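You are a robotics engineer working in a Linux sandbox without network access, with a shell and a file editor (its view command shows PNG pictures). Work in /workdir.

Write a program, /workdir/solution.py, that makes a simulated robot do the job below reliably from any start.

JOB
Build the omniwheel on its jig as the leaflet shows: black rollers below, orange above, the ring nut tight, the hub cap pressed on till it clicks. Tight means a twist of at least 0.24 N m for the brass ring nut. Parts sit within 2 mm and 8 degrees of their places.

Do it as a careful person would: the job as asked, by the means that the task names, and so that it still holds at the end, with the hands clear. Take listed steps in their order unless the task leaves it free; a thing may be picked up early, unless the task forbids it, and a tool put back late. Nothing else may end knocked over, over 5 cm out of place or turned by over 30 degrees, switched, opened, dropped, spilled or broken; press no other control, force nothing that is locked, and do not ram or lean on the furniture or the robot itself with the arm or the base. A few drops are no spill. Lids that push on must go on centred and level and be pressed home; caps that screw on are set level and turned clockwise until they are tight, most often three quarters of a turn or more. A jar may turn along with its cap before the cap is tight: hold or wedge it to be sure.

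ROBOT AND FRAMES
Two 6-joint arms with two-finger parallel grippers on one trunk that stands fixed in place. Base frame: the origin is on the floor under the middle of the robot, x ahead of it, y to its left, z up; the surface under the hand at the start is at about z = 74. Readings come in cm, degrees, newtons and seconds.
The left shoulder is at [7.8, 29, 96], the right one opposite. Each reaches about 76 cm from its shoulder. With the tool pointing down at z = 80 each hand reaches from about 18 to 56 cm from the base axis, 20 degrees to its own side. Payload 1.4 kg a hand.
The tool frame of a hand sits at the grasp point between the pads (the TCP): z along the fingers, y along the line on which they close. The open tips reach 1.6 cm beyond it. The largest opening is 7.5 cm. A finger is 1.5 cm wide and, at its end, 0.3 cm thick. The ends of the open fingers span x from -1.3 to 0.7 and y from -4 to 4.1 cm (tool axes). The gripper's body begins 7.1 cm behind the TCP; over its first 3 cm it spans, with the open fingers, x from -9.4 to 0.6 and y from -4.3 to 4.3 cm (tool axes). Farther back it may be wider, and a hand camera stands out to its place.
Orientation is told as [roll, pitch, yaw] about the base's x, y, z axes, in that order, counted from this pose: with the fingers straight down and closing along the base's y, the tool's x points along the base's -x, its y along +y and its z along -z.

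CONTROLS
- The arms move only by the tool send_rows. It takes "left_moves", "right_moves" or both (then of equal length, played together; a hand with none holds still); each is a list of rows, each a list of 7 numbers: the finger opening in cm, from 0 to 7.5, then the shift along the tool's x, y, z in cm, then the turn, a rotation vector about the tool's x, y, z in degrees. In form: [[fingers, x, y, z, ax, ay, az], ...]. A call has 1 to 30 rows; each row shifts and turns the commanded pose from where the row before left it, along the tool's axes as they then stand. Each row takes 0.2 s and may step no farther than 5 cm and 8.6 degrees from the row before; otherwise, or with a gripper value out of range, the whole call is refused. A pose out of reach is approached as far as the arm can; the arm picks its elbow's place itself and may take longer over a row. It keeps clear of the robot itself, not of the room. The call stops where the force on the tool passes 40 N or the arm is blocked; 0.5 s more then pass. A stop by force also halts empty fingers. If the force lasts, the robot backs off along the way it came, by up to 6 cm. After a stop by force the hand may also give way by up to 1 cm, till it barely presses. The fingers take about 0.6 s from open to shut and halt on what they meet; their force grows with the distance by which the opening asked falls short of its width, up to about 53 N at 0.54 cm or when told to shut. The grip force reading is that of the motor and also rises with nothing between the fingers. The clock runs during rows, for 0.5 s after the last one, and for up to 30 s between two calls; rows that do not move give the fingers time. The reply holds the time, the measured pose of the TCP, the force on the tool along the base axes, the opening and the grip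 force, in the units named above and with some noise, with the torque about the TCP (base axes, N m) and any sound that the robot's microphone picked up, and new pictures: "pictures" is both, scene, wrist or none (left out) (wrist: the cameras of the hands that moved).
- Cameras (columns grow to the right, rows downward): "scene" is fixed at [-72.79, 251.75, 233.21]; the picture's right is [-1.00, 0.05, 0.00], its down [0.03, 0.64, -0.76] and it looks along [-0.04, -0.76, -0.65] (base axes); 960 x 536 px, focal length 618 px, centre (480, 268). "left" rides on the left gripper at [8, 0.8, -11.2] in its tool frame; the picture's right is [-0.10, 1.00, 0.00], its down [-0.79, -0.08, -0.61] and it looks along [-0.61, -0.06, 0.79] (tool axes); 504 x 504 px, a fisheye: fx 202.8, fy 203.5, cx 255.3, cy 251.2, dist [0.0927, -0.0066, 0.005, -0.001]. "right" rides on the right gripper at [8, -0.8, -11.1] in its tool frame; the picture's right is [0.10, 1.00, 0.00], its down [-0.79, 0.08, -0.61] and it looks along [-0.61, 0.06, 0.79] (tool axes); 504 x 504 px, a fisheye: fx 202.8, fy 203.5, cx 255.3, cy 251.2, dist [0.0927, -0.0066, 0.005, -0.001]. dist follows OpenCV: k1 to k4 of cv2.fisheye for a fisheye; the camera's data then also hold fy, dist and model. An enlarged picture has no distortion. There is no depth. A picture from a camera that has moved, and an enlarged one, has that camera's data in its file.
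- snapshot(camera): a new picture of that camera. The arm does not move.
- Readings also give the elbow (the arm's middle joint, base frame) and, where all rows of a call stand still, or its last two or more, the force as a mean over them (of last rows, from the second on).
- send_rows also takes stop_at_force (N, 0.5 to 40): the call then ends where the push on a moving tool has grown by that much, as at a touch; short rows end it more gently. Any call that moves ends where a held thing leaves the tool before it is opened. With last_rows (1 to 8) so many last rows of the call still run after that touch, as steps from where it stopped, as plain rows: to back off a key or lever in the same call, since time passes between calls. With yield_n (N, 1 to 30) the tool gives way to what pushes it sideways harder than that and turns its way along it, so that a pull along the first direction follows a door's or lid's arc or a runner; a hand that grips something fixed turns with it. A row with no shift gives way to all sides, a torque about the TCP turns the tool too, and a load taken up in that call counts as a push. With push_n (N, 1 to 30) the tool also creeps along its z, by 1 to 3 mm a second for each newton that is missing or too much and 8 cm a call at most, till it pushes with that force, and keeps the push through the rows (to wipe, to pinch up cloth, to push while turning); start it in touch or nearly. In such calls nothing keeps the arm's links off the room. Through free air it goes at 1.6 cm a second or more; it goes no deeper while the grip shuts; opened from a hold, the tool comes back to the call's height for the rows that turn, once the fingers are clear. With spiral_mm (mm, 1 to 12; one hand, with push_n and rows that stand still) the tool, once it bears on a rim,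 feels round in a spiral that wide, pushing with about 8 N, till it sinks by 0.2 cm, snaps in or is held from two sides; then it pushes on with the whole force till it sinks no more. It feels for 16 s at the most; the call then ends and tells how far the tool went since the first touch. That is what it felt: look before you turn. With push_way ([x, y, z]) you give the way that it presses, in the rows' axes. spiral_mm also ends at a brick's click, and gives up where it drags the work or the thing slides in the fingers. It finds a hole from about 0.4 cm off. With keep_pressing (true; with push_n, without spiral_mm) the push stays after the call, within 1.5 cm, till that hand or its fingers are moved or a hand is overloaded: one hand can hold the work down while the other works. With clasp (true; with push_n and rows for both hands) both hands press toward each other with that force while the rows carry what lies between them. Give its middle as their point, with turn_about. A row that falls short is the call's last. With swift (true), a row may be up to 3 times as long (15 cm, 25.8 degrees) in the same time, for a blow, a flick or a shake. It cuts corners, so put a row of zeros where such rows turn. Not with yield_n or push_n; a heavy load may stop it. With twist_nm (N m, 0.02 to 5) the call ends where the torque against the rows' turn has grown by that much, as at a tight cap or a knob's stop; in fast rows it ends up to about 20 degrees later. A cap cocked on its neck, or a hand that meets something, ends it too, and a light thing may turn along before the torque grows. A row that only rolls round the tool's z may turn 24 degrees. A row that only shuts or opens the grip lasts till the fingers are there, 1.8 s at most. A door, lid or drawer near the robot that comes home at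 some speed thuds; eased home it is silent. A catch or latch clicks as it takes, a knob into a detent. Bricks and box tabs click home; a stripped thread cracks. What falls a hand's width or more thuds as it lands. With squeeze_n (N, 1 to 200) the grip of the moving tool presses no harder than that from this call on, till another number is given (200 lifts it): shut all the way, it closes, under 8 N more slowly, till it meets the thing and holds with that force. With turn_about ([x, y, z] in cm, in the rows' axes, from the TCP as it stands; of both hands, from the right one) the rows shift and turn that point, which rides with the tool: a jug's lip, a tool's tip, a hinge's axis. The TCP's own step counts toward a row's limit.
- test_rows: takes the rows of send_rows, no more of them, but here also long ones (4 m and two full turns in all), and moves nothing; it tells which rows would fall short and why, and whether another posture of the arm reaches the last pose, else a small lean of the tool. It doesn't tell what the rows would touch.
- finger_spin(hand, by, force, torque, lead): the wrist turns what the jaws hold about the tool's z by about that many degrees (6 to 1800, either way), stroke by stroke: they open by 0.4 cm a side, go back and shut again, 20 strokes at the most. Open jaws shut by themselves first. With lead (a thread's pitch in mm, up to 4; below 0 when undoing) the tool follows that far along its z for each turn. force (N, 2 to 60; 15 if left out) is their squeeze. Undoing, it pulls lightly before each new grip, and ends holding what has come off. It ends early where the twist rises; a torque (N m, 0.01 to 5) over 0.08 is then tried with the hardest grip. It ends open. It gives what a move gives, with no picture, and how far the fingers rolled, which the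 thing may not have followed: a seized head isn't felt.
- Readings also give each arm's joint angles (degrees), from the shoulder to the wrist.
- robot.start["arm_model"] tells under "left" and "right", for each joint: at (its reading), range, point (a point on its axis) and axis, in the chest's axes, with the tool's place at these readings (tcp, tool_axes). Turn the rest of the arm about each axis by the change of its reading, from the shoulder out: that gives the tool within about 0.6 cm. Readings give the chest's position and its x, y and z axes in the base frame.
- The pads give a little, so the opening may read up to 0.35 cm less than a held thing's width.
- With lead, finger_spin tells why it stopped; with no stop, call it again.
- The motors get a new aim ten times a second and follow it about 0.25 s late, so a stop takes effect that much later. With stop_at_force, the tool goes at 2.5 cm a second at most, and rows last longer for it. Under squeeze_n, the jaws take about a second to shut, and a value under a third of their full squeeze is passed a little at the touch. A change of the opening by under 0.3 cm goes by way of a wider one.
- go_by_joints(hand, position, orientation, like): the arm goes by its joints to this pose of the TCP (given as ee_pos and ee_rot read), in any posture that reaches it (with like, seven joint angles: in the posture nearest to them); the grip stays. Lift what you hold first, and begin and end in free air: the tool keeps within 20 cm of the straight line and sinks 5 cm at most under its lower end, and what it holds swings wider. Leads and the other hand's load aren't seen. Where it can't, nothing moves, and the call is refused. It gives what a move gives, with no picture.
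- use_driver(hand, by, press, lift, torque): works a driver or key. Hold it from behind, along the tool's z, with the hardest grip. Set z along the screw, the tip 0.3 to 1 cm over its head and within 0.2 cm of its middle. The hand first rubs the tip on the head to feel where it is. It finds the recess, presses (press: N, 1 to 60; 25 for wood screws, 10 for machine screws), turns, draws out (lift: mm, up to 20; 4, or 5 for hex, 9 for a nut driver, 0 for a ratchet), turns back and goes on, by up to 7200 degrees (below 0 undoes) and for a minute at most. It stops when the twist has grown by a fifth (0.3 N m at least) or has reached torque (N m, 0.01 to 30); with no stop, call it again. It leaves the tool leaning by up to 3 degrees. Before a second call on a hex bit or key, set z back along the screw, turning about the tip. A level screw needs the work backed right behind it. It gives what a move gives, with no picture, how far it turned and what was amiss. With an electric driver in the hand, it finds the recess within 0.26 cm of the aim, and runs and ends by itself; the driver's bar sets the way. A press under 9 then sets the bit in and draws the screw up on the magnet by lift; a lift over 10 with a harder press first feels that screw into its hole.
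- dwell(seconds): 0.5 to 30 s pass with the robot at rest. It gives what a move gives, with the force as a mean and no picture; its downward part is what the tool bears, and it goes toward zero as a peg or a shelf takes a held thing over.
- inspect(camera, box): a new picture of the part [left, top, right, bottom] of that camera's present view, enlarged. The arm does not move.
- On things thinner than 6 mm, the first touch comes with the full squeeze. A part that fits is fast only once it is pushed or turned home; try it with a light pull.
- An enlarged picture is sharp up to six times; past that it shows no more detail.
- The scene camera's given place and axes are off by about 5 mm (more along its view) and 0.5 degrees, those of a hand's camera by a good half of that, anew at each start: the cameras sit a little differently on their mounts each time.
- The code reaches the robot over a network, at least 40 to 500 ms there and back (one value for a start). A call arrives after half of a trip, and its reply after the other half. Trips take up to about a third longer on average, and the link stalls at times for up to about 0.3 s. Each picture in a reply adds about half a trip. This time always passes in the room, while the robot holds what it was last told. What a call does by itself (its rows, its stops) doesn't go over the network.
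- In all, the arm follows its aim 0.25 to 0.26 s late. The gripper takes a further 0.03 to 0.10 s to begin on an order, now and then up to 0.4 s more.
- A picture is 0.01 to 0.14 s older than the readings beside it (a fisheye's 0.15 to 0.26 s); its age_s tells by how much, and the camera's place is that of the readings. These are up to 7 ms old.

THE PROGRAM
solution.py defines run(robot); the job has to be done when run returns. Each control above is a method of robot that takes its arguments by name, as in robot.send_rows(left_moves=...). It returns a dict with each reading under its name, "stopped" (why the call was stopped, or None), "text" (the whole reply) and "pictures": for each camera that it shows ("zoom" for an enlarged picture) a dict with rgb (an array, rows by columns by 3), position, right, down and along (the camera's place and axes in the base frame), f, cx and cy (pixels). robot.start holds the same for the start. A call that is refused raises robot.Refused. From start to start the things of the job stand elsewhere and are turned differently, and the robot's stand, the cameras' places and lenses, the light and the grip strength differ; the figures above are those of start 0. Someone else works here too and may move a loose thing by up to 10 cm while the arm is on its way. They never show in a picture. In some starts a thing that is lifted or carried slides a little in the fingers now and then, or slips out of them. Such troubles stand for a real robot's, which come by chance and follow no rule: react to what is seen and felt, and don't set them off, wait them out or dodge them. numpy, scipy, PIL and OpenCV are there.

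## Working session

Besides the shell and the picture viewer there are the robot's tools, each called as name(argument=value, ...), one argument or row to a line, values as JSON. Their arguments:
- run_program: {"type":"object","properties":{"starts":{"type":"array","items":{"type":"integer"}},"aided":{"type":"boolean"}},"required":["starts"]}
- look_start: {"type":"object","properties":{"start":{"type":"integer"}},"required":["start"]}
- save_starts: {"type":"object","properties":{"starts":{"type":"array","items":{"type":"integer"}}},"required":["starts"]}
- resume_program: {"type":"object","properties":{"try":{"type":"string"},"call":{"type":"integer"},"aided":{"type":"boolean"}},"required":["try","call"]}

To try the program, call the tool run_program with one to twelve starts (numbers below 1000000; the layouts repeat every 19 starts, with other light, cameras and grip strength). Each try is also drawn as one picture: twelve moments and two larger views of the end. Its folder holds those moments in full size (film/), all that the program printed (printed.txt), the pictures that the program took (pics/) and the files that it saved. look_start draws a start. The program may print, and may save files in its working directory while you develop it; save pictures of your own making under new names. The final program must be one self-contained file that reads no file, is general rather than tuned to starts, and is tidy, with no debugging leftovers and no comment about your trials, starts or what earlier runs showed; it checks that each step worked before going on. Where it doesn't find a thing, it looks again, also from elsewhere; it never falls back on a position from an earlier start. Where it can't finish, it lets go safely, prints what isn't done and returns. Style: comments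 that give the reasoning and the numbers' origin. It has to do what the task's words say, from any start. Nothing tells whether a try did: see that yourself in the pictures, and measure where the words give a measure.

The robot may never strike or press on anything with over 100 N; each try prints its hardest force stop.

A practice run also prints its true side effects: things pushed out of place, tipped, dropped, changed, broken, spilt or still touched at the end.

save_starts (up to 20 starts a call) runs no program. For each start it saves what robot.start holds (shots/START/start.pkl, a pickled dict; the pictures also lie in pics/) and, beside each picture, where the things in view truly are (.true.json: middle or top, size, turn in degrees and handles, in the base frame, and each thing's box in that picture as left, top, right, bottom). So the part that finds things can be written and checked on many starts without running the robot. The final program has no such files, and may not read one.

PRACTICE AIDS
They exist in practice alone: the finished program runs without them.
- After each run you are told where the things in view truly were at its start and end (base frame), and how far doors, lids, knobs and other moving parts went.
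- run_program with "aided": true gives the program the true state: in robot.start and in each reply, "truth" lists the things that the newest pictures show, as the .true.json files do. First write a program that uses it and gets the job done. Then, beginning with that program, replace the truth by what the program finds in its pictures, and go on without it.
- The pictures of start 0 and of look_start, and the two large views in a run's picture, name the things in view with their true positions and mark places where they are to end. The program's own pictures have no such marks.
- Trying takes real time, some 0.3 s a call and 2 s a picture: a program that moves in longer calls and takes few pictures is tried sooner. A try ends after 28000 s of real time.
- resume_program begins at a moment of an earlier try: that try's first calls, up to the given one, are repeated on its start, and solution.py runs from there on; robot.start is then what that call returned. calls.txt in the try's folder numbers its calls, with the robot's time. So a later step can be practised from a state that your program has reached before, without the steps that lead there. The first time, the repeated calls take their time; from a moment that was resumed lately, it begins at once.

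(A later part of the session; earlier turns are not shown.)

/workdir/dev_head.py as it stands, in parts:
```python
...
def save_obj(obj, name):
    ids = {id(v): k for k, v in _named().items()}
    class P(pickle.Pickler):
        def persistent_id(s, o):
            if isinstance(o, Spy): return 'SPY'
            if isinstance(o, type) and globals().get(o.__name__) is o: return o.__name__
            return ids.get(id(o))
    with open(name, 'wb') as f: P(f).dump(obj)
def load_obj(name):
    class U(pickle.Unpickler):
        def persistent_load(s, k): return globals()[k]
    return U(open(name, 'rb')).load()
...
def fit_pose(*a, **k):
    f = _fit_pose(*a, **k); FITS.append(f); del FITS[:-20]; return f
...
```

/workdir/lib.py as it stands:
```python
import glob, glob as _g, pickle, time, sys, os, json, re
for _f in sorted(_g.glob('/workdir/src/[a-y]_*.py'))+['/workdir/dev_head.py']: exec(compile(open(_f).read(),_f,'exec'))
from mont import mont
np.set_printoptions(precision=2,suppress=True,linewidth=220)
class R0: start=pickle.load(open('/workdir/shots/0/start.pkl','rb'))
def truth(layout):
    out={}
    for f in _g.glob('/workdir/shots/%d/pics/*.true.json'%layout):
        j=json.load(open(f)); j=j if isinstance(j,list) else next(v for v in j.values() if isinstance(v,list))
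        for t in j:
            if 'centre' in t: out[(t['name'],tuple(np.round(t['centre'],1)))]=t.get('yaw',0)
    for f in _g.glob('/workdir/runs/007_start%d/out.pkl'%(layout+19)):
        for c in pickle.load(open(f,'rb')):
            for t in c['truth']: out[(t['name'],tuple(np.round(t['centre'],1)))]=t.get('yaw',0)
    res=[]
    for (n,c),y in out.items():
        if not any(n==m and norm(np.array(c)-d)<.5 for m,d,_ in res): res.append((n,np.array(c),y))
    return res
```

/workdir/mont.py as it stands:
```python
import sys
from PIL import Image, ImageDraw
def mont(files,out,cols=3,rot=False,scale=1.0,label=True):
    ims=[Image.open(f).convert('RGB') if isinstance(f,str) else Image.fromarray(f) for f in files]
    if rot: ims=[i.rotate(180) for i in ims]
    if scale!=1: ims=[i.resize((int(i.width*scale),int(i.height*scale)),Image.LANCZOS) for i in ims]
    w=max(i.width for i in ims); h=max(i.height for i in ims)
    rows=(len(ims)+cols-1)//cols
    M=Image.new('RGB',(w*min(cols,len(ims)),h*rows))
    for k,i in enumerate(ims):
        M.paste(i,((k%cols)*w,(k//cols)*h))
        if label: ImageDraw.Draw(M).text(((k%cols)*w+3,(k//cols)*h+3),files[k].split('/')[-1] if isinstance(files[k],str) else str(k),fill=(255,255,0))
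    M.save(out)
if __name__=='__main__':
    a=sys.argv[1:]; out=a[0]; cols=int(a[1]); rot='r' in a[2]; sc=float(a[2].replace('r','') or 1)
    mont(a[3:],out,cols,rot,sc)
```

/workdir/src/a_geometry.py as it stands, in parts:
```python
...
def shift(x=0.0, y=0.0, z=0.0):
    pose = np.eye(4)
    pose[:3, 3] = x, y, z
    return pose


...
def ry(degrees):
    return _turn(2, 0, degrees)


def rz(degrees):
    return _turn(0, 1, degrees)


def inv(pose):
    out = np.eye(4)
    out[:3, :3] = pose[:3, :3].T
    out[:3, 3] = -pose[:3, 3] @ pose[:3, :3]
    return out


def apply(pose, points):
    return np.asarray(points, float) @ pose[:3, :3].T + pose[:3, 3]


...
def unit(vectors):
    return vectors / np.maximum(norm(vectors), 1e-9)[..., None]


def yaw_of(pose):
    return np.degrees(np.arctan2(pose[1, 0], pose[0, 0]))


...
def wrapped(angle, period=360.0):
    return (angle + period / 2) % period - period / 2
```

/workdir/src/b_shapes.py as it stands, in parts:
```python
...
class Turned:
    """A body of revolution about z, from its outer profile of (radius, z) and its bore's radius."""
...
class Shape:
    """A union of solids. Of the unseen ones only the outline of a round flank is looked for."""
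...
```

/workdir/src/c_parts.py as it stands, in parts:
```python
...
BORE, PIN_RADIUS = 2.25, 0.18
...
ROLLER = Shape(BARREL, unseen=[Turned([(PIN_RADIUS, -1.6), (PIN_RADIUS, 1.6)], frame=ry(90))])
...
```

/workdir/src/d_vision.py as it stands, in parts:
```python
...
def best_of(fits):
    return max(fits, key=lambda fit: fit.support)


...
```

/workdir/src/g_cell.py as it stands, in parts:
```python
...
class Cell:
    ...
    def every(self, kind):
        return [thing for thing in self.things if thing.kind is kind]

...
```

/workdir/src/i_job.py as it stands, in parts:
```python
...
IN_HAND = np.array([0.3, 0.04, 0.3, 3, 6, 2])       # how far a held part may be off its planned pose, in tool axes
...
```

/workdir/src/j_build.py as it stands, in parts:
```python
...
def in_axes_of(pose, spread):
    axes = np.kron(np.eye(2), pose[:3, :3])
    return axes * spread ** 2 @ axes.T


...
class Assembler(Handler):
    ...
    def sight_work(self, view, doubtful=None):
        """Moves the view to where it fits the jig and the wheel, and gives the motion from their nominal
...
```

```bash
cd /workdir && ls runs/032_start2 | grep -E '^(o|h)(40|41|42|43|44)' | tr '\n' ' '; python mont.py my/a1.jpg 3 1 runs/032_start2/o406_work.jpg runs/032_start2/o422_work.jpg runs/032_start2/o441_work.jpg
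cat > t24.py <<'E'
import re,sys,glob
# every insertion attempt: plan, and how each lowering ended
for run in sorted(glob.glob('runs/%s_start*'%sys.argv[1])):
    cur=None
    for l in open(run+'/notes.txt'):
        if 'PLAN' in l and 'NONE' not in l:
            m=re.search(r'\[(\d+).*PLAN (\w+ \w*).*\] (.)\w+ w (\S+) open \S+ drop (\S+) \S+ (\S+) seat \d+ \[(.*)\]',l); cur=m.groups(); res=[]
        elif 'lowered' in l: res.append(l.split()[3][0]+l.split()[4])
        elif 'HEIGHT' in l: res.append('h'+l.split()[-1])
        elif ('INSTALLED' in l or 'NOT INSERTED' in l or 'NOT SEATED' in l) and cur:
            if len(res)>int(sys.argv[2]): print(run[5:],*cur[:6],' '.join('%.0f'%float(x) for x in cur[6].split()[:2]),':',*res)
            cur=None
E
python t24.py 032 2; python t24.py 028 2
```

```text
h403.pkl h406.pkl h418.pkl h422.pkl h426.pkl h431.pkl h441.pkl o403_work.jpg o406_work.jpg o418_work.jpg o422_work.jpg o426_work.jpg o431_work.jpg o441_work.jpg 032_start1 186 black roller l 2.0 0.26 p16/r-36 0 4 : F0.93 T0.59 h0.5
032_start1 396 orange roller r 2.0 0.37 p9/r30 -2 -3 : T0.46 hinf T0.51 hinf T0.47 h0.38
032_start1 498 orange roller r 3.2 0.91 p18/r0 4 -0 : T1.52 h1.54 T1.33 h1.28
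032_start15 135 black roller l 2.0 0.22 p-0/r36 -3 2 : T0.35 hinf T1.02 hinf T0.36 h0.32
032_start15 247 black roller l 2.0 0.26 p33/r-36 3 2 : F1.13 F1.02 T0.61 h0.62
032_start15 451 orange roller r 2.0 0.37 p9/r30 -2 -3 : T0.46 hinf T0.41 hinf T0.45 hinf T0.37 hinf T0.34 hinf T0.44 h0.43
032_start15 499 orange roller r 2.0 0.38 p17/r30 2 -3 : T0.34 hinf T0.52 h0.51
032_start2 167 black roller r 2.0 0.22 p-0/r-36 -4 -2 : T0.25 hinf T0.21 h0.23
032_start2 226 black roller l 2.0 0.22 p-0/r36 -3 2 : F0.85 T0.4 hinf T0.37 h0.36
032_start2 394 black roller r 2.0 0.26 p33/r36 3 -2 : F1.04 F0.94 F0.95 F0.96 F0.98 F0.88
032_start2 458 black roller r 2.0 0.26 p37/r36 4 -2 : F1.03 F0.95 F0.93 F0.98 F1.05 F1.13
032_start2 523 black roller r 2.0 0.5 p38/r24 4 -2 : F1.05 F1.04 F1.01 T0.57 h0.54
032_start2 662 orange roller l 2.0 0.38 p40/r-30 2 4 : F1.02 T0.48 h0.39
032_start3 365 orange roller r 2.0 0.34 p-0/r30 -2 -4 : F0.95 T0.5 h0.53
032_start4 205 black roller l 2.0 0.22 p-0/r36 -3 -2 : F0.84 T0.27 h0.34
032_start4 360 orange roller r 2.0 0.34 p-0/r30 -2 -3 : F0.99 T0.45 h0.48
032_start4 409 orange roller l 2.0 0.3 p8/r-36 -2 4 : T0.39 hinf T0.34 h0.34
032_start4 446 orange roller r 2.0 0.96 p28/r0 4 -0 : T1.16 hinf T1.12 h1.11
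032_start5 165 black roller r 2.0 0.22 p30/r42 0 -4 : F0.92 T0.04 hinf T0.15 hinf F1.01 T0.07 h0.09
032_start6 179 black roller l 2.0 0.22 p30/r-42 0 4 : F0.81 T0.18 h0.22
032_start6 425 orange roller l 2.0 0.3 p8/r-36 -2 4 : F0.97 T0.29 hinf T0.29 h0.36
032_start6 501 orange roller r 2.0 0.3 p8/r36 2 -4 : F1.0 F1.0 F1.03 F0.94 T0.4 h0.41
032_start8 148 black roller l 2.0 0.22 p34/r42 -3 -2 : F0.83 T0.29 h0.3
032_start8 223 black roller l 2.0 0.26 p28/r-36 3 2 : F0.9 F0.92 T0.6 h0.58
032_start8 348 orange roller l 2.0 0.3 p8/r36 -4 -0 : T0.42 hinf T0.5 h0.51
032_start8 407 orange roller l 2.0 0.38 p30/r-30 -2 3 : F1.01 F1.08 F1.02 T0.21 h0.2
028_start0 241 black roller l 2.0 0.26 p22/r36 0 -4 : T0.74 hinf T0.53 h0.51
028_start0 308 black roller l 2.0 0.38 p30/r-30 4 2 : F1.08 T0.53 h0.52
028_start0 387 orange roller r 2.0 0.37 p28/r-36 -4 -0 : T0.42 hinf T0.54 h0.49
028_start0 464 orange roller r 2.0 0.38 p35/r-30 -2 3 : F0.94 T0.26 h0.39
028_start0 547 orange roller l 3.2 0.88 p12/r0 4 0 : T0.9 hinf T0.79 hinf T0.84 h0.84
028_start0 744 hub cap r 2.4 0.4 p35/r0 0 0 : T0.63 hinf T0.46 hinf T0.48 hinf T0.56 h0.64 hinf T-1.53 hinf T-1.43 hinf
028_start0 881 hub cap r 2.4 0.4 p35/r0 0 0 : T0.55 hinf T0.54 hinf T0.55 hinf T0.59 hinf T0.6 hinf T0.72 hinf
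028_start0 1065 hub cap r 2.4 0.4 p28/r0 0 0 : T0.46 hinf T0.4 hinf T0.51 hinf T0.39 hinf T0.44 hinf T0.51 hinf
028_start0 1195 hub cap r 2.4 0.4 p35/r0 0 0 : T0.52 hinf T0.54 hinf T0.49 hinf T0.52 hinf T0.43 h0.46 hinf T-1.76 hinf
028_start0 1327 hub cap r 2.4 0.4 p35/r0 0 0 : T0.6 hinf T0.47 hinf T0.48 h0.43
028_start13 124 black roller l 2.0 0.22 p25/r42 -4 -2 : F0.85 T0.23 h0.23
028_start13 666 orange roller r 2.0 0.38 p40/r30 2 -3 : T0.39 hinf F1.09 T0.48 h0.46
028_start15 154 black roller l 2.0 0.22 p-0/r36 -3 -2 : F0.88 T0.38 h0.34
028_start15 242 black roller l 2.0 0.26 p33/r-36 3 2 : F1.04 F0.94 T0.44 hinf T0.47 h0.44
028_start8 147 grey disc l 5.71 0.0 p42/r0 0 0 : F4.62 T-0.04 h-0.09
028_start8 207 black roller l 2.0 0.22 p34/r42 -3 -2 : F0.96 F0.97 F0.94 F0.94 F0.92 F0.94
028_start8 336 black roller l 2.0 0.22 p-0/r36 -4 2 : T0.33 hinf T0.24 hinf T0.27 hinf T0.51 hinf F0.66 T0.25 hinf
028_start8 395 black roller l 2.0 0.22 p34/r-42 -0 4 : F0.84 F0.96 T0.2 h0.22
028_start8 461 black roller l 2.0 0.26 p28/r36 -0 -4 : F0.84 F0.92 F0.97 T0.41 h0.35
028_start8 505 black roller l 2.0 0.38 p30/r-30 3 2 : F0.94 F0.94 F0.83 F0.99 F0.95 F0.83
028_start8 653 black roller r 2.0 0.62 p27/r18 3 -2 : T1.06 hinf T0.78 hinf T0.91 hinf F1.12 F1.17 T0.99 hinf
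028_start8 781 black roller r 2.0 0.26 p33/r36 4 -2 : F0.89 F1.0 F0.97 F1.0 F1.01 F1.07
028_start8 905 black roller r 2.0 0.26 p37/r36 4 -2 : F1.06 F1.04 F1.0 F1.02 F1.06 F1.08
028_start8 1027 black roller r 2.0 0.26 p37/r36 4 -2 : F1.04 F1.04 F1.09 F1.12 F1.09 F1.09
028_start8 1169 black roller r 2.0 0.38 p35/r30 4 -2 : F1.05 F1.11 F1.02 F1.06 F1.04 F1.07
028_start8 1293 black roller r 2.0 0.26 p37/r36 4 -2 : F1.04 F1.0 F1.1 F0.95 F1.11 F1.04
028_start8 1417 black roller r 2.0 0.26 p37/r36 4 -2 : F1.0 F1.04 F0.93 F1.02 F1.18 F1.07
028_start8 1541 black roller r 2.0 0.26 p37/r36 4 -2 : F0.96 F1.07 F1.04 F0.99 F0.97 F1.05
028_start8 1677 black roller r 2.0 0.38 p35/r30 4 -2 : F1.14 F1.09 F1.07 F1.02 F1.1 F1.07
028_start8 1801 black roller r 2.0 0.26 p37/r36 4 -2 : F0.99 F0.96 F1.05 F1.07 F1.11 F1.14
028_start8 2146 orange roller r 2.0 0.34 p-0/r30 -2 -4 : F1.03 F1.01 T0.34 h0.37
028_start8 2215 orange roller l 2.0 0.38 p30/r-30 -2 3 : F1.02 F1.06 T0.55 h0.56
028_start8 2286 orange roller r 2.0 0.38 p35/r30 2 -4 : T0.56 hinf T0.6 hinf F0.84 F1.12 T0.54 hinf F0.86
028_start8 2413 orange roller r 2.0 0.38 p40/r30 2 -3 : T0.72 hinf T0.92 hinf F1.23 T0.83 hinf T0.7 hinf T0.83 hinf
028_start8 2537 orange roller r 2.0 0.38 p40/r30 2 -3 : T0.53 hinf T0.51 hinf T0.67 hinf T0.6 hinf F0.78 T0.68 hinf
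028_start8 2666 orange roller r 2.0 0.38 p40/r30 2 -4 : T0.69 hinf T0.69 hinf T0.53 hinf T0.54 hinf T0.57 hinf T0.59 hinf
028_start8 2811 orange roller r 2.0 0.38 p35/r30 2 -4 : F0.88 T0.72 hinf F0.86 F0.79 T0.53 hinf T0.55 hinf
```

View /workdir/my/a1.jpg

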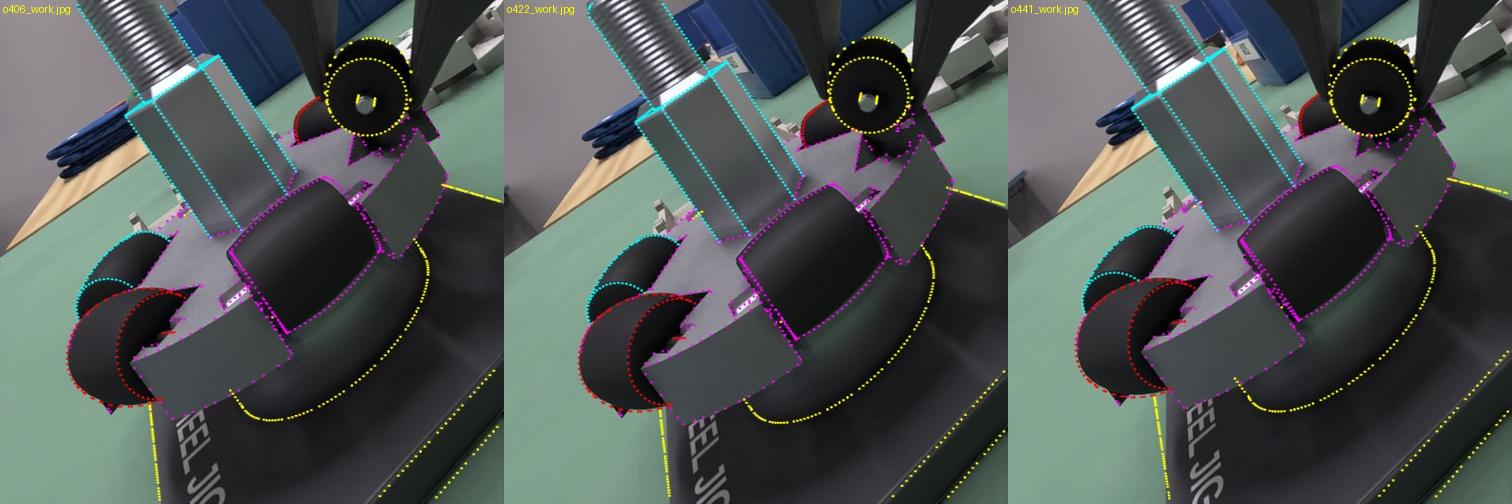

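```bash
cd /workdir && cat src/d_vision.py; python - <<'E'
import pickle
L=pickle.load(open('runs/032_start2/log.pkl','rb'))
for l in L:
    if l[0]=='call' and l[1] in (406,414):
        print(l[1],l[2],len(l[4].get('truth',[])))
        for t in l[4].get('truth',[])[:40]:
            if 'black' in t['name'] or 'grey' in t['name']: print({k:v for k,v in t.items() if k!='box'})
E
```

```text
# ---------------------------------------------------------------- pictures

class Camera:
    """A picture's lens at a pose (x right, y down, z ahead). hand: the bodies of the hand that carries it."""

    def __init__(self, picture, pose, hand=()):
        self.pose, self.hand = pose, list(hand)
        self.focal = np.array([picture["f"], picture.get("fy", picture["f"])])
        self.centre = np.array([picture["cx"], picture["cy"]]) - 0.5
        self.fisheye = picture.get("dist")
        self.size = np.array(picture["rgb"].shape[1::-1])

    def _bent(self, angle):
        return angle * np.polyval(np.r_[self.fisheye[::-1], 1], angle ** 2)

    def pixels(self, points):
        local = apply(inv(self.pose), points)
        if self.fisheye is None:
            return self.centre + self.focal * local[..., :2] / np.maximum(local[..., 2:], 1e-3)
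        angle = np.arctan2(norm(local[..., :2]), local[..., 2])
        return self.centre + self.focal * unit(local[..., :2]) * self._bent(np.minimum(angle, 1.6))[..., None]

    def rays(self, pixels):
        flat = (np.asarray(pixels, float) - self.centre) / self.focal
        if self.fisheye is not None:
            angles = np.linspace(0, 1.5, 300)
            flat = unit(flat) * np.tan(np.interp(norm(flat), self._bent(angles), angles))[..., None]
        return unit(np.concatenate([flat, np.ones_like(flat[..., :1])], -1)) @ self.pose[:3, :3].T

    def on_plane(self, pixels, z):
        rays, eye = self.rays(pixels), self.pose[:3, 3]
        return eye + rays * (z - eye[2]) / np.minimum(rays[..., 2:], -1e-3)

    def shows(self, pixels, border=3):
        return ((pixels > border) & (pixels < self.size - 1 - border)).all(-1)

    def facing(self, centre, offsets):
        """Points at these offsets from the centre, in the plane that faces the camera."""
        sight = unit(centre - self.pose[:3, 3])
        across = unit(np.cross(sight, self.pose[:3, 1]))
        return centre + offsets @ [across, np.cross(sight, across)]

    def scale_at(self, point):
        """Pixels per cm."""
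        return self.focal[0] / norm(point - self.pose[:3, 3])


class View(Camera):
    """A picture with its camera."""

    def __init__(self, picture, pose, hand=()):
        super().__init__(picture, pose, hand)
        self.rgb = picture["rgb"]
        self.smooth = cv2.GaussianBlur(self.rgb.astype(np.float32), (0, 0), 0.9)
        # Slopes are scaled by the brightness round about, so that edges in the shade count too.
        gain = 1 / np.sqrt(cv2.GaussianBlur(self.smooth.mean(2), (0, 0), 6) + 10)[..., None]
        self.slope_x = cv2.Sobel(self.smooth, cv2.CV_32F, 1, 0) / 8 * gain
        self.slope_y = cv2.Sobel(self.smooth, cv2.CV_32F, 0, 1) / 8 * gain

    def move(self, motion):
        self.pose = motion @ self.pose
        self.hand = [(shape, motion @ pose) for shape, pose in self.hand]

    def edge_strength(self, pixels, normals):
        """Colour change along the normals, less part of that across them. pixels: n x m x 2."""
        grid = pixels.astype(np.float32)
        dx, dy = (cv2.remap(slope, grid, None, cv2.INTER_LINEAR) for slope in (self.slope_x, self.slope_y))
        nx, ny = normals[:, None, :1], normals[:, None, 1:]
        return norm(dx * nx + dy * ny), norm(dx * ny - dy * nx)


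FAINT_EDGE = 0.22   # slope at which an edge counts by half; the cameras' grain gives about 0.08
SIGHT_STEPS = np.cumsum(np.linspace(0.08, 0.45, 44))


def edge_weight(along, across):
    square = np.maximum(along ** 2 - 3 * across ** 2, 0)
    return square / (along ** 2 + FAINT_EDGE ** 2)


def visible_edges(view, shape, pose, others=(), most=700):
    """The shape's edges (in its own frame) that neither it nor the other bodies hide."""
    eye = view.pose[:3, 3]
    edges = shape.edges_from(apply(inv(pose), eye))
    edges = edges[view.shows(view.pixels(apply(pose, edges[:, :3])))]
    if len(edges) > most:
        edges = edges[np.linspace(0, len(edges) - 1, most).astype(int)]
    points = apply(pose, edges[:, :3])
    sight = points[:, None] + unit(eye - points)[:, None] * SIGHT_STEPS[:, None]
    return edges[(clearance(sight, [(shape, pose), *view.hand, *others]) > -0.025).all(1)]


def projected(view, edges, pose):
    """Pixels of the edge points and the edges' normals in the picture."""
    edges = moved_edges(pose, edges)
    pixels = view.pixels(edges[:, :3])
    return pixels, unit(view.pixels(edges[:, :3] + 0.01 * edges[:, 3:]) - pixels)[:, ::-1] * [1, -1]


def edge_candidates(view, pixels, normals, reach):
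    """For each point, offsets along its normal and a weight that is above zero at edges only."""
    offsets = np.arange(-np.ceil(reach) - 1, np.ceil(reach) + 2)
    along, across = view.edge_strength(pixels[:, None] + normals[:, None] * offsets[:, None], normals)
    before, here, after = along[:, :-2], along[:, 1:-1], along[:, 2:]
    peak = (here > before) & (here >= after)
    fraction = np.where(peak, (after - before) / np.maximum(2 * (2 * here - before - after), 1e-9), 0)
    return offsets[1:-1] + fraction, peak * edge_weight(here, across[:, 1:-1])


class Fit:
    """A fitted pose. support: the share of the visible edges that the picture bears out."""

    def __init__(self, pose, covariance, support=0.0):
        self.pose, self.covariance, self.support = pose, covariance, support


def edge_evidence(view, edges, pose, window):
    """The picture's edges near each model point, and how that point moves across them with the pose."""
    pixels, normals = projected(view, edges, pose)
    slopes = np.stack([((view.pixels(apply(nudged(pose, step), edges[:, :3])) - pixels) * normals).sum(1)
                       for step in 0.01 * np.eye(6)], 1) / 0.01
    return (*edge_candidates(view, pixels, normals, 3 * window), slopes)


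def fit_pose(views, shape, pose, spread, others=(), reach=0.2):
    """Draws the shape's edges onto those of one or more pictures, from a pose that is within reach cm of them.

    spread: how far off that pose may be, as six standard deviations in the outer axes or as their
    covariance. Each model point weighs all picture edges near it, in a window that narrows from round to round.
    """
    views = views if isinstance(views, list) else [views]
    expected, spread = pose, np.asarray(spread, float)
    covariance = spread if spread.ndim == 2 else np.diag(spread ** 2)
    prior = np.linalg.inv(covariance)
    widest = max(2.0, reach * views[0].scale_at(apply(pose, shape.middle)))
    for round_, window in enumerate(np.r_[np.geomspace(widest, 1.0, 7), 1.0]):
        if round_ % 3 == 0:
            in_sight = [(view, visible_edges(view, shape, pose, others)) for view in views]
            in_sight = [(view, edges) for view, edges in in_sight if len(edges) >= 12]
            if not in_sight:
                return Fit(pose, covariance)
        offsets, strengths, slopes = map(np.vstack, zip(*[edge_evidence(view, edges, pose, window) for view, edges in in_sight]))
        step, so_far = np.zeros(6), difference(expected, pose)
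        for _ in range(5):
            nearness = strengths * np.exp(-0.5 * ((offsets - (slopes @ step)[:, None]) / window) ** 2)
            # Neighbouring points err alike, so all of them together count as some thirty measurements.
            weights = nearness / (nearness.sum(1, keepdims=True) + 0.2) / window ** 2 * 30 / max(len(slopes), 100)
            information = slopes.T @ (slopes * weights.sum(1, keepdims=True))
            step = np.linalg.solve(information + prior, slopes.T @ (weights * offsets).sum(1) - prior @ so_far)
        pose = nudged(pose, step)
    return Fit(pose, np.linalg.inv(information + prior), nearness.max(1).mean())


def best_of(fits):
    return max(fits, key=lambda fit: fit.support)


def slide_search(view, shape, poses, reach, others=(), keep=3):
    """Slides the edges of each pose over the picture by up to reach cm; gives the best poses."""
    middle = apply(poses[0], shape.middle)
    scale = view.scale_at(middle)
    cell = max(2, round(0.1 * scale))
    span = int(reach * scale / cell) + 1
    maps = []
    for nx, ny in polar(1, np.arange(0, 180, 22.5)).astype(np.float32):
        along = norm(view.slope_x * nx + view.slope_y * ny)
        weight = edge_weight(along / 2, norm(view.slope_x * ny - view.slope_y * nx) / 2)
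        small = cv2.resize(weight, None, fx=1 / cell, fy=1 / cell, interpolation=cv2.INTER_AREA)
        # Taking off the wider surroundings keeps clutter from attracting the model.
        maps.append(np.pad(cv2.GaussianBlur(small, (0, 0), 0.8) - 0.7 * cv2.GaussianBlur(small, (0, 0), 4), span + 1))
    windows = np.lib.stride_tricks.sliding_window_view(np.array(maps), (2 * span + 1,) * 2, axis=(1, 2))
    found = []
    for pose in poses:
        edges = visible_edges(view, shape, pose, others, most=350)
        if len(edges) < 12:
            continue
        pixels, normals = projected(view, edges, pose)
        layer = np.round(np.degrees(np.arctan2(normals[:, 1], normals[:, 0])) / 22.5).astype(int) % 8
        column, row = ((pixels + 0.5) / cell).astype(int).T + 1
        score = windows[layer, row, column].mean(0)
        down, right = np.array(np.unravel_index(score.argmax(), score.shape)) - span
        middle = apply(pose, shape.middle)
        there = view.on_plane(view.pixels(middle) + cell * np.array([right, down]), middle[2])
        found.append((score.max(), shift(*(there - middle)) @ pose))
    return [pose for _, pose in sorted(found, key=lambda entry: -entry[0])[:keep]] or poses[:1]


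def best_fit(view, shape, poses, spread, reach, others=()):
    """The best supported fit that is within reach cm of one of the poses."""
    starts = slide_search(view, shape, poses, reach, others)
    return best_of(fit_pose(view, shape, start, spread, others, 0.25) for start in starts)


def own_pixels(view, shape, pose, others=()):
    """Rows and columns of a sample of the pixels that would show this body."""
    middle, eye = apply(pose, shape.middle), view.pose[:3, 3]
    plane = view.facing(middle, shape.radius * np.mgrid[-1:1:22j, -1:1:22j].reshape(2, -1).T)
    sight = plane[:, None] + unit(plane - eye)[:, None] * np.arange(-shape.radius - 8, shape.radius, 0.25)[:, None]
    inside = clearance(sight, [(shape, pose)]) < -0.05
    hidden = np.cumsum(clearance(sight, [*view.hand, *others]) < 0, axis=1) > 0
    pixels = view.pixels(plane[(inside & ~hidden).any(1)])
    return tuple(np.round(pixels[view.shows(pixels)]).astype(int).T[::-1])
406 inspect 16
{'name': 'grey lower disc', 'centre': [48.0, 4.9, 77.7], 'size': [9.3, 9.6, 1.3], 'yaw': -150.0, 'tilt': 0, 'foot_top_z': [77.1, 78.4]}
{'name': 'black barrel roller', 'centre': [48.1, 8.9, 78.2], 'size': [3.2, 2.0, 2.0], 'yaw': 0.0, 'tilt': 68, 'foot_top_z': [76.9, 79.4]}
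{'name': 'black barrel roller', 'centre': [44.6, 2.9, 78.2], 'size': [3.2, 2.0, 2.0], 'yaw': -60.0, 'tilt': 41, 'foot_top_z': [76.8, 79.6]}
{'name': 'black barrel roller', 'centre': [47.9, 1.0, 78.2], 'size': [3.2, 2.0, 2.0], 'yaw': 180.0, 'tilt': 98, 'foot_top_z': [77.1, 79.3]}
{'name': 'black barrel roller', 'centre': [51.4, 7.0, 78.2], 'size': [3.2, 2.0, 2.0], 'yaw': -60.0, 'tilt': 34, 'foot_top_z': [76.8, 79.5]}
{'name': 'black barrel roller', 'centre': [51.5, 2.9, 79.5], 'size': [3.2, 2.0, 2.0], 'yaw': -121.0, 'tilt': 14, 'foot_top_z': [78.3, 80.7]}
{'name': 'black barrel roller', 'centre': [44.6, 7.0, 78.2], 'size': [3.2, 2.0, 2.0], 'yaw': 60.0, 'tilt': 10, 'foot_top_z': [77.0, 79.3]}
414 send_rows 16
{'name': 'grey lower disc', 'centre': [48.0, 5.0, 77.8], 'size': [9.3, 9.6, 1.3], 'yaw': -148.0, 'tilt': 2, 'foot_top_z': [76.9, 78.7]}
{'name': 'black barrel roller', 'centre': [47.9, 9.0, 78.3], 'size': [3.2, 2.0, 2.0], 'yaw': 2.0, 'tilt': 69, 'foot_top_z': [76.9, 79.6]}
{'name': 'black barrel roller', 'centre': [44.7, 2.8, 78.3], 'size': [3.2, 2.0, 2.0], 'yaw': -58.0, 'tilt': 39, 'foot_top_z': [76.9, 79.8]}
{'name': 'black barrel roller', 'centre': [48.1, 1.0, 78.2], 'size': [3.2, 2.0, 2.0], 'yaw': -178.0, 'tilt': 97, 'foot_top_z': [77.0, 79.4]}
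{'name': 'black barrel roller', 'centre': [51.4, 7.1, 78.1], 'size': [3.2, 2.0, 2.0], 'yaw': -58.0, 'tilt': 32, 'foot_top_z': [76.7, 79.5]}
{'name': 'black barrel roller', 'centre': [51.6, 3.3, 79.1], 'size': [3.2, 2.0, 2.0], 'yaw': -121.0, 'tilt': 14, 'foot_top_z': [77.9, 80.3]}
{'name': 'black barrel roller', 'centre': [44.5, 6.8, 78.4], 'size': [3.2, 2.0, 2.0], 'yaw': 62.0, 'tilt': 8, 'foot_top_z': [77.2, 79.5]}
```

```bash
cd /workdir && cat > t25.py <<'E'
from lib import *
out=[]
for run in sorted(glob.glob('runs/032_start*'))[int(sys.argv[1])::2]:
    L={l[1]:l[4].get('truth') for l in pickle.load(open(run+'/log.pkl','rb')) if l[0]=='call'}
    last=-99
    for l in open(run+'/notes.txt'):
        m=re.match(r'\[(\d+) \d+\]\s+LINE at \[(.*?)\]',l)
        if not m: continue
        n=int(m[1]); z=float(m[2].split()[2])
        if not 1.3<z<1.9 or n<last+10 or not os.path.exists(run+'/h%03d.pkl'%n): continue
        c,view,_=load_obj(run+'/h%03d.pkl'%n)
        if c.held.kind.shape is not ROLLER or not L.get(n): continue
        last=n
        arm=c.working; off=c.sight_work(view)
        if off is None: continue
        tool=inv(off)@arm.pose
        holder=c.every(c.held.kind.holder)[0]
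        T=L[n]; d=[t for t in T if t['name'].startswith(holder.kind.name.split()[0])]
        if not d: continue
        d=d[0]; rs=[t for t in T if t['name'].startswith(c.held.kind.colour+' barrel') and t['centre'][2]>d['centre'][2]+1.5]
        if len(rs)!=1: continue
        others=[t for t in T if 'roller' in t['name'] and t is not rs[0] and t['centre'][2]>77.5]
        y0=yaw_of(holder.pose); dy=np.mean([wrapped(t['yaw']-y0,30) for t in [d]+others])
        true=apply(shift(*holder.middle)@rz(-dy),np.array(rs[0]['centre'])-d['centre'])
        out.append((run,n,c.held.kind.colour,view,tool,c.in_hand,c.bodies(),true,c.grip.width))
save_obj(out,'my/held%s.pkl'%sys.argv[1]); print(len(out),file=sys.stderr)
E
(python t25.py 0 >/dev/null & python t25.py 1 >/dev/null; wait)
cat > t26.py <<'E'
from lib import *
rows=[]
for f in (0,1):
  for run,n,col,view,tool,ih,bodies,true,w in load_obj('my/held%d.pkl'%f):
    pose=tool@ih; r=[]
    fit=best_of(fit_pose(view,ROLLER,pose,in_axes_of(tool,IN_HAND),bodies,reach) for reach in (0.2,0.5))
    s=unit(fit.pose[:3,3]-view.pose[:3,3]); ax=fit.pose[:3,0]; ax=ax*np.sign(ax@s)
    e=fit.pose[:3,3]-true
    rows.append((int(run.split('start')[1]),col=='black',np.degrees(np.arccos(ax@s)),e@ax,e[2],np.sqrt(ax@fit.covariance[:3,:3]@ax)))
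R=np.array(rows)
for b in (1,0):
    for lo,hi in ((0,22),(22,32),(32,45),(45,70),(70,91)):
        k=(R[:,1]==b)&(R[:,2]>=lo)&(R[:,2]<hi)
        if k.any(): print('black' if b else 'orange',lo,hi,k.sum(),'axial %.3f sd %.3f z %.2f claimed sd %.3f'%(R[k,3].mean(),R[k,3].std(),R[k,4].mean(),R[k,5].mean()))
for s in np.unique(R[:,0]):
    k=(R[:,0]==s)&(R[:,2]<45); print(s,k.sum(),R[k&(R[:,1]==1),3].mean().round(2),R[k&(R[:,1]==0),3].mean().round(2))
E
python t26.py
```

```text
black 0 22 29 axial -0.091 sd 0.055 z -0.04 claimed sd 0.080
black 22 32 6 axial -0.060 sd 0.050 z 0.00 claimed sd 0.067
black 32 45 5 axial -0.015 sd 0.037 z -0.05 claimed sd 0.055
black 45 70 17 axial 0.056 sd 0.055 z -0.09 claimed sd 0.034
black 70 91 6 axial -0.002 sd 0.031 z -0.06 claimed sd 0.017
orange 0 22 6 axial -0.091 sd 0.037 z -0.02 claimed sd 0.075
orange 22 32 4 axial -0.040 sd 0.061 z -0.00 claimed sd 0.064
orange 32 45 12 axial -0.029 sd 0.061 z -0.03 claimed sd 0.051
orange 45 70 22 axial 0.045 sd 0.054 z -0.06 claimed sd 0.038
orange 70 91 8 axial -0.007 sd 0.047 z -0.04 claimed sd 0.018
1.0 6 -0.01 -0.06
2.0 14 -0.1 -0.13
3.0 6 -0.04 -0.03
4.0 5 -0.06 -0.07
5.0 7 -0.06 -0.07
6.0 7 -0.1 -0.01
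8.0 9 -0.13 -0.06
15.0 8 -0.06 -0.0156
59
```

```bash
cd /workdir && cat > t26.py <<'E'
from lib import *
D=load_obj('my/held0.pkl')+load_obj('my/held1.pkl')
def test(r0,k,h):
  sh=Shape(Turned([(r0-k*z**2,z) for z in np.linspace(-h,h,12)],frame=ry(90)),unseen=[Turned([(PIN_RADIUS,-1.6),(PIN_RADIUS,1.6)],frame=ry(90))])
  rows=[]
  for run,n,col,view,tool,ih,bodies,true,w in D:
    fit=fit_pose(view,sh,tool@ih,in_axes_of(tool,IN_HAND),bodies,0.2)
    s=unit(fit.pose[:3,3]-view.pose[:3,3]); ax=fit.pose[:3,0]; ax=ax*np.sign(ax@s)
    e=fit.pose[:3,3]-true
    rows.append((np.degrees(np.arccos(ax@s)),e@ax,e[2],fit.support))
  R=np.array(rows)
  print(r0,k,h,*['| %.3f %.3f'%tuple(R[(R[:,0]>=lo)&(R[:,0]<hi),1:3].mean(0)) for lo,hi in ((0,22),(22,45),(45,70),(70,91))],'rms %.3f sup %.4f'%(np.sqrt((R[:,1]**2).mean()),R[:,3].mean()),flush=True)
for p in eval(sys.argv[1]): test(*p)
E
python t26.py "[(1.005,.125,1.075),(1.011,.125,1.075),(1.005,.125,1.055),(1.005,.115,1.075)]" & python t26.py "[(1.0,.12,1.05),(1.005,.12,1.05),(1.01,.13,1.05),(1.0,.11,1.06)]"; wait
```

```text
1.005 0.125 1.075 | -0.095 -0.034 | -0.035 -0.023 | 0.050 -0.077 | -0.003 -0.048 rms 0.082 sup 0.6665
1.0 0.12 1.05 | -0.058 -0.041 | -0.041 -0.024 | 0.006 -0.033 | -0.020 0.011 rms 0.064 sup 0.6834
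1.011 0.125 1.075 | -0.018 -0.053 | 0.012 -0.052 | 0.083 -0.109 | -0.003 -0.063 rms 0.072 sup 0.6732
1.005 0.12 1.05 | 0.007 -0.057 | 0.011 -0.052 | 0.035 -0.064 | -0.020 -0.001 rms 0.058 sup 0.6805
1.005 0.125 1.055 | -0.058 -0.041 | -0.042 -0.023 | 0.015 -0.042 | -0.019 0.000 rms 0.064 sup 0.6767
1.01 0.13 1.05 | -0.043 -0.052 | -0.041 -0.024 | 0.006 -0.033 | -0.020 0.007 rms 0.061 sup 0.6734
1.005 0.115 1.075 | 0.028 -0.060 | 0.058 -0.077 | 0.108 -0.136 | -0.002 -0.060 rms 0.088 sup 0.6793
1.0 0.11 1.06 | 0.048 -0.058 | 0.059 -0.077 | 0.080 -0.111 | -0.012 -0.031 rms 0.081 sup 0.6891
```

```bash
cd /workdir && python t26.py "[(1.0,.115,1.05),(1.0,.115,1.04),(0.995,.105,1.045)]" & cd /workdir && python t26.py "[(0.995,.11,1.05),(0.99,.105,1.05),(0.995,.11,1.04)]"; wait; cd /workdir; awk -F'[][ ]' '$2>=455 && $2<=494' runs/032_start15/notes.txt | grep -E 'LINE|lowered|HEIGHT' | cut -c1-120;  awk -F'[][ ]' '$2>=672 && $2<=715' runs/032_start4/notes.txt | grep -v -E 'glide|work' | cut -c1-220; grep NUT runs/032_start4/notes.txt | awk '{printf "%s ",$4}'
```

```text
0.995 0.11 1.05 | -0.005 -0.049 | 0.013 -0.051 | 0.036 -0.066 | -0.020 0.005 rms 0.057 sup 0.6833
1.0 0.115 1.05 | -0.001 -0.052 | 0.011 -0.050 | 0.034 -0.063 | -0.020 0.002 rms 0.056 sup 0.6835
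0.99 0.105 1.05 | -0.006 -0.046 | 0.013 -0.051 | 0.037 -0.066 | -0.020 0.008 rms 0.057 sup 0.6829
1.0 0.115 1.04 | 0.022 -0.056 | 0.007 -0.050 | 0.016 -0.046 | -0.019 0.026 rms 0.057 sup 0.6782
0.995 0.11 1.04 | 0.014 -0.052 | 0.008 -0.050 | 0.018 -0.047 | -0.020 0.027 rms 0.057 sup 0.6781
0.995 0.105 1.045 | 0.065 -0.059 | 0.058 -0.076 | 0.054 -0.085 | -0.023 0.010 rms 0.076 sup 0.6825
[458 791]   LINE at [-0.18  0.12  2.49] [0.26 0.08 1.05] drop 0.43
[460 795]   LINE at [-0.07 -0.12  1.38] [-0.57  0.09  0.09] drop 0.43
[462 800]   lowered True 0.46 wiggles 0
[463 800]   LINE at [-0.11 -0.18  0.49] [-0.44  0.71  0.18] drop 0.48
[463 800]   HEIGHT inf
[465 803]   LINE at [-0.01 -0.1   1.59] [-0.22  0.27  0.02] drop 0.44
[468 810]   lowered True 0.41 wiggles 0
[469 810]   LINE at [-0.13 -0.12  0.41] [-0.3   0.43  0.5 ] drop 0.48
[469 810]   HEIGHT inf
[471 813]   LINE at [-0.02 -0.07  1.55] [-0.3  -0.08  0.21] drop 0.43
[473 818]   lowered True 0.45 wiggles 0
[474 818]   LINE at [-0.14 -0.15  0.48] [-0.29  0.42  0.76] drop 0.47
[474 818]   HEIGHT inf
[476 822]   LINE at [-0.   -0.08  1.48] [-0.31  0.08  0.22] drop 0.41
[483 834]   lowered True 0.37 wiggles 0
[484 834]   LINE at [-0.14 -0.17  0.41] [-0.46  0.6   0.26] drop 0.46
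[484 834]   HEIGHT inf
[486 837]   LINE at [ 0.01 -0.05  1.58] [-0.47 -0.06 -0.01] drop 0.42
[487 841]   lowered True 0.34 wiggles 0
[488 841]   LINE at [-0.12 -0.13  0.37] [-0.31  0.69  0.51] drop 0.46
[488 841]   HEIGHT inf
[490 844]   LINE at [-0.06 -0.    1.63] [-0.17 -0.04  0.24] drop 0.41
[491 848]   lowered True 0.44 wiggles 0
[492 848]   LINE at [-0.11 -0.07  0.43] [-0.34  0.25  0.32] drop 0.44
[492 848]   HEIGHT 0.43
[672 1256]    fingers 4.66 -> 4.72 0.0
[674 1261] NUT 0.0 0.58 0.52
[677 1267]    fingers 0 -> 3.32 13.3
[679 1282]     push 1.5 F [-0.6  0.1  0.4] T [ 0.07 -0.02  0.08] yaw -21.33 lag [ 0.44  0.07  0.46 -0.19 -0.92  0.75] z 84.98 gap 3.31
[681 1284]    fingers 4.66 -> 4.72 0.1
[683 1289] NUT -0.0 0.59 0.48
[685 1294]    fingers 0 -> 3.49 12.5
[686 1299]    STOPPED stopped in row 22 (left hand): the held thing left the tool; the commanded pose is now the measured one
[686 1299]     push 1.5 F [-3.8  4.5 -0.5] T [-0.01 -0.03 -0.07] yaw 58.61 lag [0. 0. 0. 0. 0. 0.] z 84.88 gap 1.08
[688 1302]    fingers 4.66 -> 4.68 0.2
[690 1304] NUT -0.03 0.59 0.83
[698 1317]    fingers 0 -> 3.35 8.3
[699 1327]    STOPPED stopped in row 28 (left hand): the held thing left the tool; the commanded pose is now the measured one
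[699 1327]     push 1.5 F [ 5.8 -4.3  1.2] T [ 0.    0.05 -0.02] yaw 32.95 lag [0. 0. 0. 0. 0. 0.] z 85.62 gap 0.81
[701 1329]    fingers 4.66 -> 4.7 0.0
[703 1332] NUT -0.05 0.58 0.41
[711 1346]    fingers 0 -> 3.29 13.4
[713 1359]    STOPPED stopped in row 10 (left hand): the held thing left the tool; the commanded pose is now the measured one
[713 1359]     push 1.5 F [ 8.7 -2.9  0.5] T [ 0.02  0.07 -0.03] yaw -15.01 lag [0. 0. 0. 0. 0. 0.] z 84.79 gap 1.58
[715 1361]    fingers 4.66 -> 4.63 0.0
0.86 0.81 0.75 0.69 0.62 0.57 0.52 0.43 0.37 0.32 0.26 0.2 0.14 0.07 0.0 -0.0 -0.03 -0.05 -0.05 -0.03 -0.05 -0.03 -0.0 -0.02 -0.02 -0.05 -0.02 -0.03 
```

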